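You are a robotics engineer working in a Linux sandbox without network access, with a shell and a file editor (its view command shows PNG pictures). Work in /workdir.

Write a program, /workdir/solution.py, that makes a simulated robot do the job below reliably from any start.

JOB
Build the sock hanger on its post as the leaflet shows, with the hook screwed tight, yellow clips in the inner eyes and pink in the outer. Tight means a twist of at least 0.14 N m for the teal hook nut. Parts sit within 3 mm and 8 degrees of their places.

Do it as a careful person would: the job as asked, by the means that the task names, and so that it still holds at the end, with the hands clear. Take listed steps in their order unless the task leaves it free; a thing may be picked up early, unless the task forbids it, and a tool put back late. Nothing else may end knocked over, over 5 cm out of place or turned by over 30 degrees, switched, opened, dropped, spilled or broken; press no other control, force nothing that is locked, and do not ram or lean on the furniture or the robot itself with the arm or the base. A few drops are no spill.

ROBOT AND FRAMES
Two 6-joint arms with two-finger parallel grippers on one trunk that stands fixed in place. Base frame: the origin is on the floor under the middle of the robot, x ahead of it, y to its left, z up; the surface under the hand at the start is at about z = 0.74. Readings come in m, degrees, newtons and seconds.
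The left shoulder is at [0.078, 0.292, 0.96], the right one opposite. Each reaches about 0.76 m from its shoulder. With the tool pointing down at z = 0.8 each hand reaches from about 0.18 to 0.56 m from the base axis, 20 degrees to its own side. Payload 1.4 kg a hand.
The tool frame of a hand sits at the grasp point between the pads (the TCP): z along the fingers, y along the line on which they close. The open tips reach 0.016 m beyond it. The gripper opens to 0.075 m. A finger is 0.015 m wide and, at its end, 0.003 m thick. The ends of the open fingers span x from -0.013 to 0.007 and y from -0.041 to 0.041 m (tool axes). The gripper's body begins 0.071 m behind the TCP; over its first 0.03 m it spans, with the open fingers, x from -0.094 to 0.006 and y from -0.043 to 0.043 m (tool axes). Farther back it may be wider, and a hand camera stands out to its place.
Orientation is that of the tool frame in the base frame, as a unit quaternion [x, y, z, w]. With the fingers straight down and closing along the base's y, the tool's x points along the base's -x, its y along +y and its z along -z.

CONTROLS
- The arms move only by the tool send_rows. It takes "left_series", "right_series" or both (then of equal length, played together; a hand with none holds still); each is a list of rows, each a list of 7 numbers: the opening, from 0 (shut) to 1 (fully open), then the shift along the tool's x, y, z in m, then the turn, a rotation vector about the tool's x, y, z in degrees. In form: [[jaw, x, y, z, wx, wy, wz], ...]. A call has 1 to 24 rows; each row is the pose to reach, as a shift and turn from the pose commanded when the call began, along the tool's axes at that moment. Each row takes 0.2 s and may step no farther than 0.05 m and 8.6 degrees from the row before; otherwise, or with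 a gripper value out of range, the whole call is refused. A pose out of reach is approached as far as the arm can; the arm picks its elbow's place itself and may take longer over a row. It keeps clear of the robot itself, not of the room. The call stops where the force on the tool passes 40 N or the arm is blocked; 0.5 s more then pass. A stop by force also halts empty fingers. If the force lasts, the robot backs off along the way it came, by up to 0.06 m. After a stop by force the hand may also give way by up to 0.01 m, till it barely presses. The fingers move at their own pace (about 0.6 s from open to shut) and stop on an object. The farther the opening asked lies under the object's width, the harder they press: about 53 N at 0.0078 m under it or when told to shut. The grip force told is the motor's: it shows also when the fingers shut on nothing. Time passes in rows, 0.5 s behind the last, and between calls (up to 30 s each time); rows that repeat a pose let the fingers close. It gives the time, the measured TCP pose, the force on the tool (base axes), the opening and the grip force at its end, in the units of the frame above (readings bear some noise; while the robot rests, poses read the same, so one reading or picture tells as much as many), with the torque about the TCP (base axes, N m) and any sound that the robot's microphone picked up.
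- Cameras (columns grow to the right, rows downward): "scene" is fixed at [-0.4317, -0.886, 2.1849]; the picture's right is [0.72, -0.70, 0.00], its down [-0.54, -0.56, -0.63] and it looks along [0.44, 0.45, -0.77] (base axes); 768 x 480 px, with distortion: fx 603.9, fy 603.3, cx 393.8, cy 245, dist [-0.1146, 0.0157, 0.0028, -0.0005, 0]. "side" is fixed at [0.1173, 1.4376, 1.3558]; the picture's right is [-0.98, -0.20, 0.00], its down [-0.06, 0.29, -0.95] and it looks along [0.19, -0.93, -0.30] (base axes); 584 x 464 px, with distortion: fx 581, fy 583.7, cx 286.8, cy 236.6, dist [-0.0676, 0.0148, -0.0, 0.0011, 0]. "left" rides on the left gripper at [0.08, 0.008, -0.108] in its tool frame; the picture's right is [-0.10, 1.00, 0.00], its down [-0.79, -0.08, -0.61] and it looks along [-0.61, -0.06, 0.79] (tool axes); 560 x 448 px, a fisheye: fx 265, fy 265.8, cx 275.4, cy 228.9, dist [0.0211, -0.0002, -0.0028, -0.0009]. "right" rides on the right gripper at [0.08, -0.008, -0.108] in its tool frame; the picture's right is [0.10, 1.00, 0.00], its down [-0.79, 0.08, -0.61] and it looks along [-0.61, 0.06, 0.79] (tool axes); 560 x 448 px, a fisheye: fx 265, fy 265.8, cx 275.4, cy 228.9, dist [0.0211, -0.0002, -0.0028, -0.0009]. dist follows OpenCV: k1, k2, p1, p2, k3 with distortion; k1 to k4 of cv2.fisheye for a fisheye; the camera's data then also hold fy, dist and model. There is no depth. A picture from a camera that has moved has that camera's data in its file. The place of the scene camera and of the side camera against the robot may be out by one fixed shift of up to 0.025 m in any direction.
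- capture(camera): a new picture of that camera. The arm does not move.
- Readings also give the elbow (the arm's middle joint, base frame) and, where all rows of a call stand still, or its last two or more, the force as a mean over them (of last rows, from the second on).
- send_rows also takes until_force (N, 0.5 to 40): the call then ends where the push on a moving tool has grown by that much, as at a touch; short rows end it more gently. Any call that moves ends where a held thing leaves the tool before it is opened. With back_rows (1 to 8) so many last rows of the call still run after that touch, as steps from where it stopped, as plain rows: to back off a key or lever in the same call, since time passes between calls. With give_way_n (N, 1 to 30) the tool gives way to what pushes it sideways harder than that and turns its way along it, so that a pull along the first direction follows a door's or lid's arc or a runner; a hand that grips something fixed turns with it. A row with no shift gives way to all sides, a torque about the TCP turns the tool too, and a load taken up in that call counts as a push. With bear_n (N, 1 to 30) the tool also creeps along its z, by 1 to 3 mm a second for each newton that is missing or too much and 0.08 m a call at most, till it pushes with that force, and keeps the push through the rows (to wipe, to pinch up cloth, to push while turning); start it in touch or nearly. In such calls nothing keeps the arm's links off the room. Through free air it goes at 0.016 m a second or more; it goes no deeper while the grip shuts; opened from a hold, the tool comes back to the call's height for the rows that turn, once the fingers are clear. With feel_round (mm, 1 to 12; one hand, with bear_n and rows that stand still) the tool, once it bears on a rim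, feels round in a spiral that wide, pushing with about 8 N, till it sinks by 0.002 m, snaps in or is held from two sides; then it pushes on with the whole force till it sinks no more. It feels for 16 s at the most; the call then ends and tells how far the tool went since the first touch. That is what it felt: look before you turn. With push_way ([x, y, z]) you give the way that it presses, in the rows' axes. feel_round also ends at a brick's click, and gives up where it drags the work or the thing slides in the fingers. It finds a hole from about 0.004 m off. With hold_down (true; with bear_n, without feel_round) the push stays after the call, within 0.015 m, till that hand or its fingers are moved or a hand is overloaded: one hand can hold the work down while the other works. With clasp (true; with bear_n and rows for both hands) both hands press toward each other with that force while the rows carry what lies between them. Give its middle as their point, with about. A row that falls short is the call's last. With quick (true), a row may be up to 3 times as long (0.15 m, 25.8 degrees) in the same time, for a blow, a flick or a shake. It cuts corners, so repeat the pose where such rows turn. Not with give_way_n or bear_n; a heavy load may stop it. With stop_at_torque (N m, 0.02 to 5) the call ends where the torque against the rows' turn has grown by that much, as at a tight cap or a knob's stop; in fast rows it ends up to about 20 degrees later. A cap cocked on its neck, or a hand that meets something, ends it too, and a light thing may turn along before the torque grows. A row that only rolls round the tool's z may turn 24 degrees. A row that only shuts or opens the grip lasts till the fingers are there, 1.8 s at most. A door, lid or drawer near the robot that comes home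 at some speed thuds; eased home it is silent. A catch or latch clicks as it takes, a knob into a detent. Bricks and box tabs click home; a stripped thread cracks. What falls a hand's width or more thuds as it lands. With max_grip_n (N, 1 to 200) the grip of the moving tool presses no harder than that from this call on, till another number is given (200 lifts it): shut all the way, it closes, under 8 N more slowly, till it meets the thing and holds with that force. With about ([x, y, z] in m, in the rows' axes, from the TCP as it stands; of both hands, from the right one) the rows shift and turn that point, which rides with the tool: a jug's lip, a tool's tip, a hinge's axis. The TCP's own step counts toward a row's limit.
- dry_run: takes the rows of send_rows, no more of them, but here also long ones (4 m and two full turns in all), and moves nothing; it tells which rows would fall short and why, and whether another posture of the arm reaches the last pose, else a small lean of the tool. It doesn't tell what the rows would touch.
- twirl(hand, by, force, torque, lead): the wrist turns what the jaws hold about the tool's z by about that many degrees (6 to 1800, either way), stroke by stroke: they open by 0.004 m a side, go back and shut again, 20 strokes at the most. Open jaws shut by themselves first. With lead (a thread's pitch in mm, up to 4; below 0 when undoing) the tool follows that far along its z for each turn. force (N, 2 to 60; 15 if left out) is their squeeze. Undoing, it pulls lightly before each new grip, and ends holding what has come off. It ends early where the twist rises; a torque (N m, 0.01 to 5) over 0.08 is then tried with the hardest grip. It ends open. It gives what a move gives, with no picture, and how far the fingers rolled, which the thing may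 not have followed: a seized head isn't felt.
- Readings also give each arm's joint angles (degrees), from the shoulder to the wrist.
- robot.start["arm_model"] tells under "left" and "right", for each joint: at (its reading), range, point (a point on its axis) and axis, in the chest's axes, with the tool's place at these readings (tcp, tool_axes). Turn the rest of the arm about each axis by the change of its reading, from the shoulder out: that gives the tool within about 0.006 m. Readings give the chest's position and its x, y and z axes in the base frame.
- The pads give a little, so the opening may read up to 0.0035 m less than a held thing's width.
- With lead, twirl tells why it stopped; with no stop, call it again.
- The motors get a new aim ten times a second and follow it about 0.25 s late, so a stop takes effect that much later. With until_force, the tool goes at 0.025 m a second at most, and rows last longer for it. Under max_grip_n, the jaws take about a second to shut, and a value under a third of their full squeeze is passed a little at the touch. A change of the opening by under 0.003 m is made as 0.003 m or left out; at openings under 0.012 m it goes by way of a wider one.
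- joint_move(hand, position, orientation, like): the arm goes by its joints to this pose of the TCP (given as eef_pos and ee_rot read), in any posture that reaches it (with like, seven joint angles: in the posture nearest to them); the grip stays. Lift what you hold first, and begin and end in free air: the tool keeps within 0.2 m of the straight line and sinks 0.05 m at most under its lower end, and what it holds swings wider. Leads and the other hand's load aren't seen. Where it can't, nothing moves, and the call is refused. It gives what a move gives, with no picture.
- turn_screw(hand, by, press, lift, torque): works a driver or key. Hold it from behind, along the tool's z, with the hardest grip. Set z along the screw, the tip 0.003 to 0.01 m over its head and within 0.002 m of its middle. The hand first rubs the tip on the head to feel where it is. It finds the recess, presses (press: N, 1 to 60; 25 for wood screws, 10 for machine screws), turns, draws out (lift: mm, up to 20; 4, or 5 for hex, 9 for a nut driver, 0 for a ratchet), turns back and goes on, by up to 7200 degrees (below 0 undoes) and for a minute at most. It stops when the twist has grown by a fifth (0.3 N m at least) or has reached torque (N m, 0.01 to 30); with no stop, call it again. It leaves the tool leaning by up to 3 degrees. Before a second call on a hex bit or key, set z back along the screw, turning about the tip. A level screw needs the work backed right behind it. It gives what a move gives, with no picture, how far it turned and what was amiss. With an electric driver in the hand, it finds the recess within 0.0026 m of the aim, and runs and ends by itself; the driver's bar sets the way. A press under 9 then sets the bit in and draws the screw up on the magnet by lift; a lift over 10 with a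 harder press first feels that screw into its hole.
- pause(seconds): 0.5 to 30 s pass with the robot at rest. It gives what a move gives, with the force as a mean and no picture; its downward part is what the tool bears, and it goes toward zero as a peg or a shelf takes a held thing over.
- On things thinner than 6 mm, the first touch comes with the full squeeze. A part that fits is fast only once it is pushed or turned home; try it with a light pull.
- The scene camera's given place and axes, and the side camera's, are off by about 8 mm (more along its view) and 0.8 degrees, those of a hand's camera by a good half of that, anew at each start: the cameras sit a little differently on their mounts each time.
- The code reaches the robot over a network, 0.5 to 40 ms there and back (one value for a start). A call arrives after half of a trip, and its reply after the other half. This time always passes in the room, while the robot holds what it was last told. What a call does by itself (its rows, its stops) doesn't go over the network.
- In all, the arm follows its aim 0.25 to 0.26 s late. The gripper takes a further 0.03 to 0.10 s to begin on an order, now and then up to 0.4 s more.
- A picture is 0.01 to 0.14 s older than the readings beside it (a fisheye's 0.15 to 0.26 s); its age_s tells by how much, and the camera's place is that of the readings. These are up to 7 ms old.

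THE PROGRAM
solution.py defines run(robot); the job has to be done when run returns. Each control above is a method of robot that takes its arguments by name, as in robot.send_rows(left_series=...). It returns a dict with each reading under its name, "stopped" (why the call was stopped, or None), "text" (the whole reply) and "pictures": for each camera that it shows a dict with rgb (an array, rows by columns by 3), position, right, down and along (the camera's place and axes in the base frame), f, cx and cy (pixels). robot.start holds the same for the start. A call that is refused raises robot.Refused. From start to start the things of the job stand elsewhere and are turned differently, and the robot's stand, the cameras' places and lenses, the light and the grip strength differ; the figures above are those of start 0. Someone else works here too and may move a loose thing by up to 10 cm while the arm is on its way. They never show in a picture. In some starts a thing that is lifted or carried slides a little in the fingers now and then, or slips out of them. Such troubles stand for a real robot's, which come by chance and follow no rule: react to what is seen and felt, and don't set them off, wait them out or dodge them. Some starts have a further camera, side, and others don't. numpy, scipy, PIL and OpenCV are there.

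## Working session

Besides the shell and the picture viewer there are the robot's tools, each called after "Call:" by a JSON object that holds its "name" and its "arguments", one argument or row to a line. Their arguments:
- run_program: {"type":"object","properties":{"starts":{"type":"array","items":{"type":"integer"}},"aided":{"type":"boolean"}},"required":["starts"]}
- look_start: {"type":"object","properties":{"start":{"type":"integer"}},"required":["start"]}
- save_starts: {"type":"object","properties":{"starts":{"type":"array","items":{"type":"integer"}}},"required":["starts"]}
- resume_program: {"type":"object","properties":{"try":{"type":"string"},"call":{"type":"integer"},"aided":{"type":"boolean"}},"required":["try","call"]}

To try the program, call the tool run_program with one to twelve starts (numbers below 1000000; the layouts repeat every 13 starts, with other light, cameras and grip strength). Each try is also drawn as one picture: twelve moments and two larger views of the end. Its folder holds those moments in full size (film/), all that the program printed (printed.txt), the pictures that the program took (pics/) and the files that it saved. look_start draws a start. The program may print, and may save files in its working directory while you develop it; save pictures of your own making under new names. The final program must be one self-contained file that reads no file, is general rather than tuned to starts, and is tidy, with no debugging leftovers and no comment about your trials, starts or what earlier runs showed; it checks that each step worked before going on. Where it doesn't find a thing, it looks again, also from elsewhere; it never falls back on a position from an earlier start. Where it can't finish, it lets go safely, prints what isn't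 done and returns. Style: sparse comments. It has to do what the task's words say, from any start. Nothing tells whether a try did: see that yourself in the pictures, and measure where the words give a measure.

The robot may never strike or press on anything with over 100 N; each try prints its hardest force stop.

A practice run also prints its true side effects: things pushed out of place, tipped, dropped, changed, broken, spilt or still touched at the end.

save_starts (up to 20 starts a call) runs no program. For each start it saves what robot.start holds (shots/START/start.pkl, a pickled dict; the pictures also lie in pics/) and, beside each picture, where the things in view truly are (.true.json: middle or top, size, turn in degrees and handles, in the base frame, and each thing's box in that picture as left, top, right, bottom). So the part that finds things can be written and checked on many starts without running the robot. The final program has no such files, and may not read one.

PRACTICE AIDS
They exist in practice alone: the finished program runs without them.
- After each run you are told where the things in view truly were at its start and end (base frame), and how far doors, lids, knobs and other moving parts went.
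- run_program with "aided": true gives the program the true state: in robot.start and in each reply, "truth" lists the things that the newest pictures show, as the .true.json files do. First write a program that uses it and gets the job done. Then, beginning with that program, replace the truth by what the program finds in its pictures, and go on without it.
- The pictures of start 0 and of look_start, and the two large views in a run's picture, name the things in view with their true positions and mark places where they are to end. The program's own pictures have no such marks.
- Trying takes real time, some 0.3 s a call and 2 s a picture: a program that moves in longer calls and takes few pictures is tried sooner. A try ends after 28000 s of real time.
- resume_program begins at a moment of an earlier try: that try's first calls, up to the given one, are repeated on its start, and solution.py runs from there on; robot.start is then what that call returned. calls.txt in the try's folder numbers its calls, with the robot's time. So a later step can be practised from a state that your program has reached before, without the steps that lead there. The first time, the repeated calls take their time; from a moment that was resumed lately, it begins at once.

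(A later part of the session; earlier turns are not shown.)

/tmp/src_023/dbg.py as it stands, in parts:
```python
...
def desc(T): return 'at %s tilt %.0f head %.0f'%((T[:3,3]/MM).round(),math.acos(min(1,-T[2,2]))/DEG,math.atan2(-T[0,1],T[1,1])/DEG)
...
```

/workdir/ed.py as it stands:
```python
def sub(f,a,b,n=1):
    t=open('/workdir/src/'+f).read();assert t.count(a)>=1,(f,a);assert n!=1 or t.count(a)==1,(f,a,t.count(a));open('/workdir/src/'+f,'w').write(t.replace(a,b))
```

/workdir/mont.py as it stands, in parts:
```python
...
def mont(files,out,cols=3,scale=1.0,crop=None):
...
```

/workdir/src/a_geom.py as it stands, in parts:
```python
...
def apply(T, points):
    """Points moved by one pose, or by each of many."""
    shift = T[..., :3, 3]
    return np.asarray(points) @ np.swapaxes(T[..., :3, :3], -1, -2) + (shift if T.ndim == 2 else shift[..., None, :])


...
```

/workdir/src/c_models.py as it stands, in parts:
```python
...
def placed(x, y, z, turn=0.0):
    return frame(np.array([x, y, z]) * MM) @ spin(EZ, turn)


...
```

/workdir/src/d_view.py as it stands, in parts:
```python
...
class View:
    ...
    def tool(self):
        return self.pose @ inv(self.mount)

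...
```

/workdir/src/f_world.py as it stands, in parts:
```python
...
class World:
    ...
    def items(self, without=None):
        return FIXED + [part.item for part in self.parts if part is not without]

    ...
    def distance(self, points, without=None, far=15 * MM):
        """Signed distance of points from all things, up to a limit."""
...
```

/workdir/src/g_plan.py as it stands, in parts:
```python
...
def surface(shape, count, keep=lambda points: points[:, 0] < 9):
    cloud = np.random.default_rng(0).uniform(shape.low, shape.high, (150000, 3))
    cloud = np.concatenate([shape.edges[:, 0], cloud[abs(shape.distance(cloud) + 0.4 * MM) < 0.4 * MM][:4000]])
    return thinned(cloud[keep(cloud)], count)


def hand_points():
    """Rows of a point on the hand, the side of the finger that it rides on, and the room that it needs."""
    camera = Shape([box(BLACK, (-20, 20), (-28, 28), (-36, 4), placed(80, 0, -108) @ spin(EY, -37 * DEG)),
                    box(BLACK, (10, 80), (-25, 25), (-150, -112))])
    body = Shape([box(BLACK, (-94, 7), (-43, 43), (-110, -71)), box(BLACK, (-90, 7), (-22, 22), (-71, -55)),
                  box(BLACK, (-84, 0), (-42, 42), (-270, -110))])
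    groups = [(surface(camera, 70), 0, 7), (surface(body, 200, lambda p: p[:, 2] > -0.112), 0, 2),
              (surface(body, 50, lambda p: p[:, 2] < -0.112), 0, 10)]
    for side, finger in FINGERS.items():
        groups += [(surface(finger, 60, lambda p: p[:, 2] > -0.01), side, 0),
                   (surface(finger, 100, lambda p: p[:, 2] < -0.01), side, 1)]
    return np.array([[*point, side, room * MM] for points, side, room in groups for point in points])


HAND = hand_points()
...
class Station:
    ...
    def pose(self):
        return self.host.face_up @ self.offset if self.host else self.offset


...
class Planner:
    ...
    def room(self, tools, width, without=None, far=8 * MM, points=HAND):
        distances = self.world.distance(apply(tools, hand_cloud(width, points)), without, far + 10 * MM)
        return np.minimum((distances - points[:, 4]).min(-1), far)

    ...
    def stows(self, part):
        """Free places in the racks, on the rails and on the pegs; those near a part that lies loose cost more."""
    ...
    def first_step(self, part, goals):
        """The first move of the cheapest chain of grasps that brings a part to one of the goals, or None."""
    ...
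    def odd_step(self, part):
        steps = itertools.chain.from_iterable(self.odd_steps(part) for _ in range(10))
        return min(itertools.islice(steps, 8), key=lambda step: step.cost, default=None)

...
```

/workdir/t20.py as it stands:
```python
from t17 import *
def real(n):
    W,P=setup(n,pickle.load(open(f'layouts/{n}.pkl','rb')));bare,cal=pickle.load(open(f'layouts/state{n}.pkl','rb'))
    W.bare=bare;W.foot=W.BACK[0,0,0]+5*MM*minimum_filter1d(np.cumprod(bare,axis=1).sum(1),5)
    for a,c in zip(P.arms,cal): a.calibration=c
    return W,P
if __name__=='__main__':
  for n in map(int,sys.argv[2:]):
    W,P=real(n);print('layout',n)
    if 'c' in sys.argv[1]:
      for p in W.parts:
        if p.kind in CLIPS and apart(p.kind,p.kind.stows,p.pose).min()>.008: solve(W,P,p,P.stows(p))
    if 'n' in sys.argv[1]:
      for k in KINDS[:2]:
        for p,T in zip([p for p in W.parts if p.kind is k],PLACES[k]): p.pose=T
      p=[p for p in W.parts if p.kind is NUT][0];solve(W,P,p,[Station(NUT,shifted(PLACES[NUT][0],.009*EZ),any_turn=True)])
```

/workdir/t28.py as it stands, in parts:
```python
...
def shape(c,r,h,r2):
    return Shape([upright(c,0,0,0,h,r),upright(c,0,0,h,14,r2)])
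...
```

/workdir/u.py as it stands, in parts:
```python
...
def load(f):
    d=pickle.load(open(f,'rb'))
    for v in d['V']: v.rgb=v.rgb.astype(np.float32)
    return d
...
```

```bash
cd /workdir; cat > t54.py <<'E'
from t53 import *
allp=pickle.load(open('/tmp/allp.pkl','rb'))
decks=np.concatenate([np.array([(x0+dx,y,z) for y in np.arange(-397,-174.5,.5) for dx,z in ((-14,809),(-14,813),(-14,817),(14,809),(14,813),(14,817),(-7,817),(0,817),(7,817))]) for x0 in RACKS])*MM
head=np.array([(r*math.cos(a),r*math.sin(a),z) for a in np.arange(0,6.28,.15) for r,z in ((10.6,12.2),(10.6,6),(9,14))])*MM
F=FINGERS[1];H=ConvexHull(F.edges[:,0]).equations
rows=[]
for R,c,T,w,Fo,lag,parts in allp:
    heads=[apply(P,head) for n,P in parts if 'clip' in n and P[2,3]>.81]
    out=[]
    for name,pts in (('deck',decks),('head',np.concatenate(heads) if heads else np.ones((1,3)))):
        p=apply(inv(T),pts);q=p.copy();q[:,1]=abs(q[:,1])-w/2;d=F.distance(q,.03);dh=(q@H[:,:3].T+H[:,3]).max(1)
        out.append((d.min(),name,q[d.argmin()],dh.min(),q[dh.argmin()]))
    o=min(out,key=lambda o:o[0]);blocked=np.linalg.norm(lag)>.005
    if o[0]<.009 or blocked: rows.append((not blocked,R,c,'lag%.0f'%(np.linalg.norm(lag)/MM),o[1],'d %.1f'%(o[0]/MM),(o[2]/MM).round(),'hull %.1f'%(o[3]/MM),(o[4]/MM).round()))
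for r in sorted(rows,key=lambda r:r[0]): print('free ' if r[0] else 'BLOCK',*r[1:])
E
python3 t54.py
```

```text
BLOCK 022_start0 750 lag15 deck d 1.6 [-44.   5. -23.] hull -2.1 [-47.   2. -23.]
BLOCK 022_start0 765 lag11 deck d 2.2 [ 10.  24. -46.] hull 2.2 [ 10.  24. -46.]
BLOCK 022_start0 778 lag8 deck d -1.4 [  6.  21. -50.] hull -1.5 [  6.  22. -50.]
BLOCK 022_start0 780 lag10 deck d 0.5 [  8.  25. -54.] hull -2.1 [-42.   2. -19.]
BLOCK 023_start3 201 lag18 deck d 2.4 [ 10.  17. -27.] hull 0.9 [  8.  17. -27.]
BLOCK 023_start9 87 lag8 deck d 2.6 [ 10.  28. -55.] hull -0.7 [-53.   2. -19.]
BLOCK 026_start132 181 lag12 deck d 1.7 [  9.  17. -38.] hull 1.7 [  9.  17. -38.]
BLOCK 026_start132 185 lag11 deck d 1.2 [  9.  17. -38.] hull 1.2 [  9.  17. -38.]
BLOCK 026_start135 79 lag7 deck d 1.8 [  9.  21. -41.] hull 1.8 [  9.  22. -40.]
BLOCK 026_start136 75 lag10 deck d -0.4 [  7.  15. -31.] hull -1.3 [  6.  16. -30.]
BLOCK 026_start136 77 lag19 deck d -0.3 [  7.  18. -39.] hull -1.3 [-49.   2. -18.]
BLOCK 026_start136 106 lag17 deck d 3.5 [-41.   6. -19.] hull -1.4 [-47.   1. -17.]
BLOCK 026_start136 117 lag6 deck d 1.8 [-43.   5. -22.] hull -2.2 [-46.   2. -22.]
BLOCK 026_start136 119 lag21 deck d 0.7 [-46.   4. -25.] hull -2.3 [-48.   3. -25.]
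BLOCK 026_start136 134 lag14 deck d -0.2 [  7.  15. -30.] hull -0.9 [  6.  16. -30.]
BLOCK 026_start136 147 lag10 deck d -0.3 [  7.  18. -38.] hull -1.0 [  6.  18. -38.]
BLOCK 026_start138 43 lag9 deck d 3.2 [ 11.  28. -52.] hull 3.7 [ 11.  28. -52.]
BLOCK 026_start138 47 lag9 deck d 2.7 [ 10.  27. -53.] hull 3.1 [ 10.  27. -53.]
BLOCK 026_start138 161 lag6 head d -0.1 [  7.  20. -56.] hull -0.1 [  7.  20. -56.]
BLOCK 026_start138 163 lag7 deck d -0.1 [  6.  25. -56.] hull -0.1 [  6.  25. -56.]
BLOCK 026_start138 165 lag6 deck d -1.1 [  7.  22. -50.] hull -1.1 [  7.  22. -50.]
BLOCK 026_start138 167 lag8 deck d 0.4 [  6.  25. -56.] hull 0.4 [  6.  25. -56.]
free  022_start0 748 lag1 deck d 2.8 [-43.   6. -21.] hull -1.9 [-47.   2. -21.]
free  022_start0 763 lag1 deck d 3.3 [ 11.  24. -42.] hull 3.4 [ 11.  24. -42.]
free  022_start3 105 lag3 deck d 2.3 [ 10.   1. -38.] hull 2.3 [ 10.   1. -38.]
free  022_start3 107 lag2 deck d 5.1 [ 13.   3. -55.] hull 5.1 [ 13.   3. -55.]
free  023_start3 73 lag3 deck d 8.9 [ 16.  -1. -35.] hull 8.9 [ 16.  -1. -35.]
free  023_start3 75 lag1 deck d 8.3 [ 16.  -3. -52.] hull 8.3 [ 16.  -3. -52.]
free  023_start3 199 lag4 deck d -1.6 [  6.  11. -27.] hull -3.9 [  3.  12. -27.]
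free  023_start4 166 lag1 deck d 6.8 [ 14.  24. -30.] hull 6.7 [ 14.  24. -30.]
free  023_start4 168 lag1 deck d 1.9 [  9.  24. -47.] hull 1.9 [  9.  24. -47.]
free  023_start4 170 lag3 deck d 8.3 [ 15.  20. -18.] hull 7.5 [ 15.  21. -18.]
free  023_start4 199 lag2 deck d 5.6 [ 13.  17. -24.] hull 5.6 [ 13.  17. -24.]
free  023_start4 271 lag1 head d 4.9 [ 13.  15. -53.] hull 4.9 [ 13.  15. -53.]
free  023_start4 273 lag3 deck d 0.6 [-53.   4. -28.] hull -2.1 [-53.   3. -27.]
free  023_start9 41 lag2 deck d 3.5 [-51.   6. -24.] hull -1.4 [-54.   2. -22.]
free  023_start9 85 lag3 deck d 1.9 [  9.  26. -52.] hull 2.1 [ 10.  26. -52.]
free  026_start132 179 lag1 deck d 2.1 [ 10.  18. -34.] hull 2.1 [ 10.  18. -34.]
free  026_start132 183 lag4 deck d 0.8 [  8.  19. -37.] hull 0.2 [  8.  19. -37.]
free  026_start135 75 lag5 deck d 7.2 [ 15.  22. -27.] hull 7.2 [ 15.  23. -27.]
free  026_start135 77 lag3 deck d 2.9 [ 10.  23. -40.] hull 2.9 [ 10.  23. -40.]
free  026_start135 81 lag2 deck d 3.9 [ 11.  25. -42.] hull 3.9 [ 11.  25. -42.]
free  026_start135 94 lag2 deck d 5.2 [ 12.  22. -31.] hull 4.9 [ 12.  22. -31.]
free  026_start135 96 lag2 deck d 3.1 [ 10.  24. -42.] hull 3.1 [ 10.  24. -42.]
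free  026_start135 98 lag2 deck d 1.0 [  8.  26. -54.] hull 1.1 [  8.  26. -54.]
free  026_start138 41 lag1 deck d 5.3 [-41.   8. -17.] hull 3.1 [-49.   5. -15.]
free  026_start138 45 lag2 head d 3.2 [ 11.  30. -58.] hull 5.8 [  8.  31. -57.]
```

```bash
cd /workdir; cat > t55.py <<'E'
from t49 import *
ims=[]
for n in (1,2,3,4,5,6,8,9,11):
    W,P=real(n);S=1.0;im=np.full((345,470,3),200,np.uint8)
    px=lambda p:np.int32(np.stack([(20-p[...,1]/MM)*S,(150-p[...,0]/MM)*S],-1))
    def poly(pts,c,f=-1):
        h=cv2.convexHull(px(pts));cv2.fillPoly(im,[h],c) if f<0 else cv2.polylines(im,[h],True,c,1)
    for p in sorted(W.parts,key=lambda p:p.pose[2,3]):
        if p.kind in CLIPS:
            for s in p.kind.shape.solids: poly(apply(p.pose,s.edges[:,0]),(0,200,230) if p.kind is CLIPS[0] else (190,120,235))
    for s in BOARD.solids: poly(s.edges[:,0],(40,60,90),1)
    cv2.putText(im,'L%d %s'%(n,HUBS[n][:2]),(5,15),0,.5,(0,0,0),1);ims.append(im)
mont(ims,'v/a.png',3,1)
E
python3 t55.py
```

```text
3.7855937480926514 {'hanger arm': 305, 'clamp disc': 104, 'hook nut': 2832, 'yellow clip': 802, 'pink clip': 802} 640 30
```

View /workdir/v/a.png

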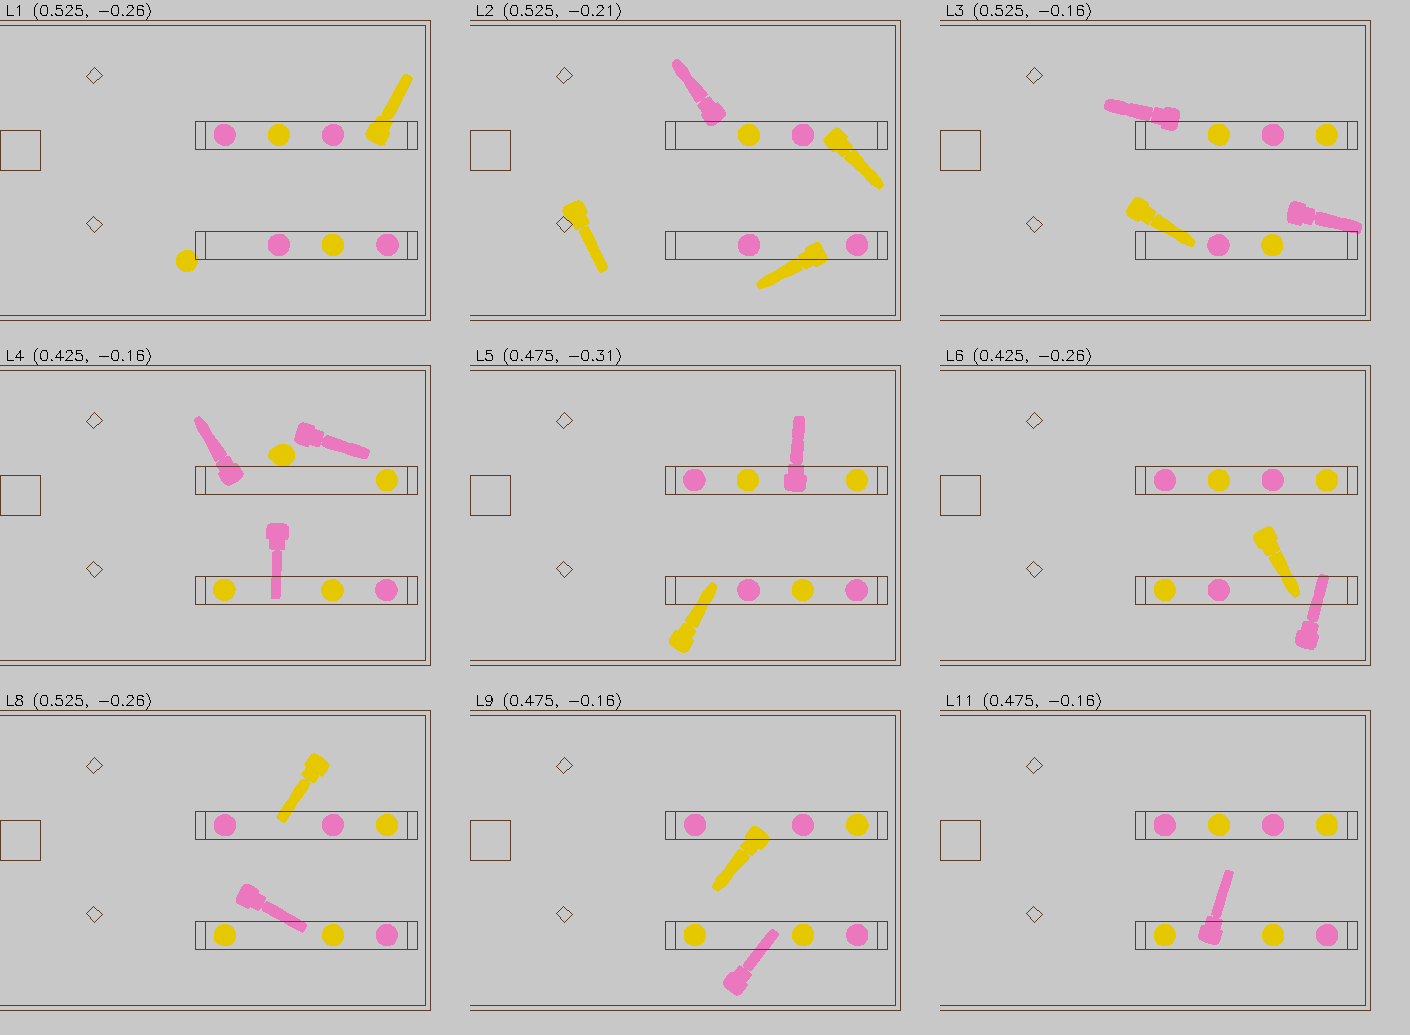

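```bash
cd /workdir; python3 - <<'E'
from ed import sub
sub('g_plan.py','''    for side, finger in FINGERS.items():
        groups += [(surface(finger, 60, lambda p: p[:, 2] > -0.01), side, 0),
                   (surface(finger, 100, lambda p: p[:, 2] < -0.01), side, 1)]
''','''    z = np.arange(-56, -9, 1.5)
    _, front, pad, _, outer = (np.interp(z, FINGER[::-1, 0], column[::-1]) for column in FINGER.T)
    ridges = np.r_[np.c_[front, pad + 2, z], np.c_[7.5 + 0 * z, outer, z][::2]] * MM
    for side, finger in FINGERS.items():
        groups += [(surface(finger, 60, lambda p: p[:, 2] > -0.01), side, 0), (ridges * [1, side, 1], side, 1.7),
                   (surface(finger, 60, lambda p: p[:, 2] < -0.01), side, 1.7)]
''')
E
cat > t56.py <<'E'
"""first step for each loose clip, with the room it really has"""
from t49 import *
for n in map(int,sys.argv[1:]):
    W,P=real(n)
    for p in W.parts:
        if p.kind in CLIPS and p.pose[2,3]<.79:
            t=time.time();s=P.first_step(p,P.stows(p)) or P.odd_step(p)
            if s is None: print('L%d'%n,p.kind.name[:4],(p.pose[:2,3]/MM).round(),'NONE',flush=True);continue
            r=P.room(np.array([s.tool@placed(0,0,-b) for b in (0,8,16,24)]),s.opening,p,points=HAND[HAND[:,2]<-.008]).min()
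            print('L%d'%n,p.kind.name[:4],(p.pose[:2,3]/MM).round(),desc(s.tool),'ODD sk%.0f'%(gap(s.tool@s.hold,p.pose)[5]/DEG) if s.target is None else '','c%.1f w%.0f/%.0f'%(s.cost,s.width/MM,s.opening/MM),'pinch z%.0f'%(apply(inv(s.hold),[0,0,.011])[2]/MM),'room %.1f'%(r/MM),'%.0fs'%(time.time()-t),flush=True)
E
(OMP_NUM_THREADS=1 timeout 560 python3 t56.py 2 3 4 > /tmp/a.txt 2>&1 &  OMP_NUM_THREADS=1 timeout 560 python3 t56.py 5 6 8 9 11 > /tmp/b.txt 2>&1; wait); cat /tmp/a.txt /tmp/b.txt
```

```text
4.197866439819336 {'hanger arm': 306, 'clamp disc': 104, 'hook nut': 2834, 'yellow clip': 806, 'pink clip': 806} 656 30
L2 yell [   6. -350.] at [ -33. -387.  767.] tilt 6 head -128 ODD sk9 c7.3 w9/20 pinch z-53 room 1.8 6s
L2 yell [-67. -88.] at [ -97. -103.  767.] tilt 46 head 26  c21.1 w11/25 pinch z-26 room 8.0 4s
L2 yell [-107. -321.] at [-133. -274.  765.] tilt 46 head -61  c25.4 w10/24 pinch z-46 room 1.9 5s
L2 pink [  41. -220.] at [  70. -195.  767.] tilt 14 head 31 ODD sk-6 c8.4 w10/26 pinch z-41 room 1.8 7s
L3 yell [ -62. -183.] at [ -57. -174.  770.] tilt 12 head 58  c9.9 w21/35 pinch z9 room 5.8 1s
L3 pink [  33. -204.] at [  41. -159.  766.] tilt 4 head 86 ODD sk9 c5.3 w10/25 pinch z-45 room 2.9 9s
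L3 pink [ -65. -343.] at [ -60. -331.  770.] tilt 29 head -97 ODD sk4 c7.6 w21/27 pinch z8 room -2.8 9s
L4 pink [ -44. -257.] at [ -40. -255.  770.] tilt 30 head -4 ODD sk-2 c7.4 w21/35 pinch z8 room -0.6 15s
L4 pink [  26. -208.] at [  54. -191.  765.] tilt 0 head 28 ODD sk-4 c5.7 w11/20 pinch z-34 room 3.8 7s
L4 pink [  59. -291.] at [  59. -298.  767.] tilt 9 head -97 ODD sk10 c5.5 w16/28 pinch z-8 room 0.2 6s
4.499796390533447 {'hanger arm': 306, 'clamp disc': 104, 'hook nut': 2834, 'yellow clip': 806, 'pink clip': 806} 656 30
L5 yell [-141. -194.] at [-153. -187.  770.] tilt 33 head -30  c9.9 w21/35 pinch z8 room 6.1 1s
L5 pink [  19. -306.] at [  67. -306.  767.] tilt 24 head -11 ODD sk-8 c11.9 w9/15 pinch z-51 room -0.7 13s
L6 yell [ -48. -308.] at [ -42. -305.  767.] tilt 13 head 43 ODD sk13 c6.9 w21/30 pinch z9 room -5.7 16s
L6 pink [-138. -348.] at [-153. -344.  770.] tilt 43 head -15  c11.0 w21/35 pinch z8 room 8.0 1s
L8 yell [  70. -294.] at [  76. -295.  769.] tilt 30 head -21 ODD sk14 c6.7 w21/35 pinch z12 room 2.2 6s
L8 pink [ -59. -233.] at [ -54. -223.  768.] tilt 29 head -108 ODD sk11 c5.8 w21/30 pinch z6 room 0.0 10s
L9 yell [  -3. -263.] at [ -26. -241.  766.] tilt 37 head -54 ODD sk-14 c8.5 w11/28 pinch z-25 room -4.0 8s
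L9 pink [-139. -249.] at [-150. -240.  770.] tilt 32 head -38  c10.9 w21/35 pinch z8 room 3.3 1s
L11 pink [ -89. -252.] at [ -58. -261.  766.] tilt 10 head -20 ODD sk-4 c9.9 w11/16 pinch z-34 room -5.0 13s
```

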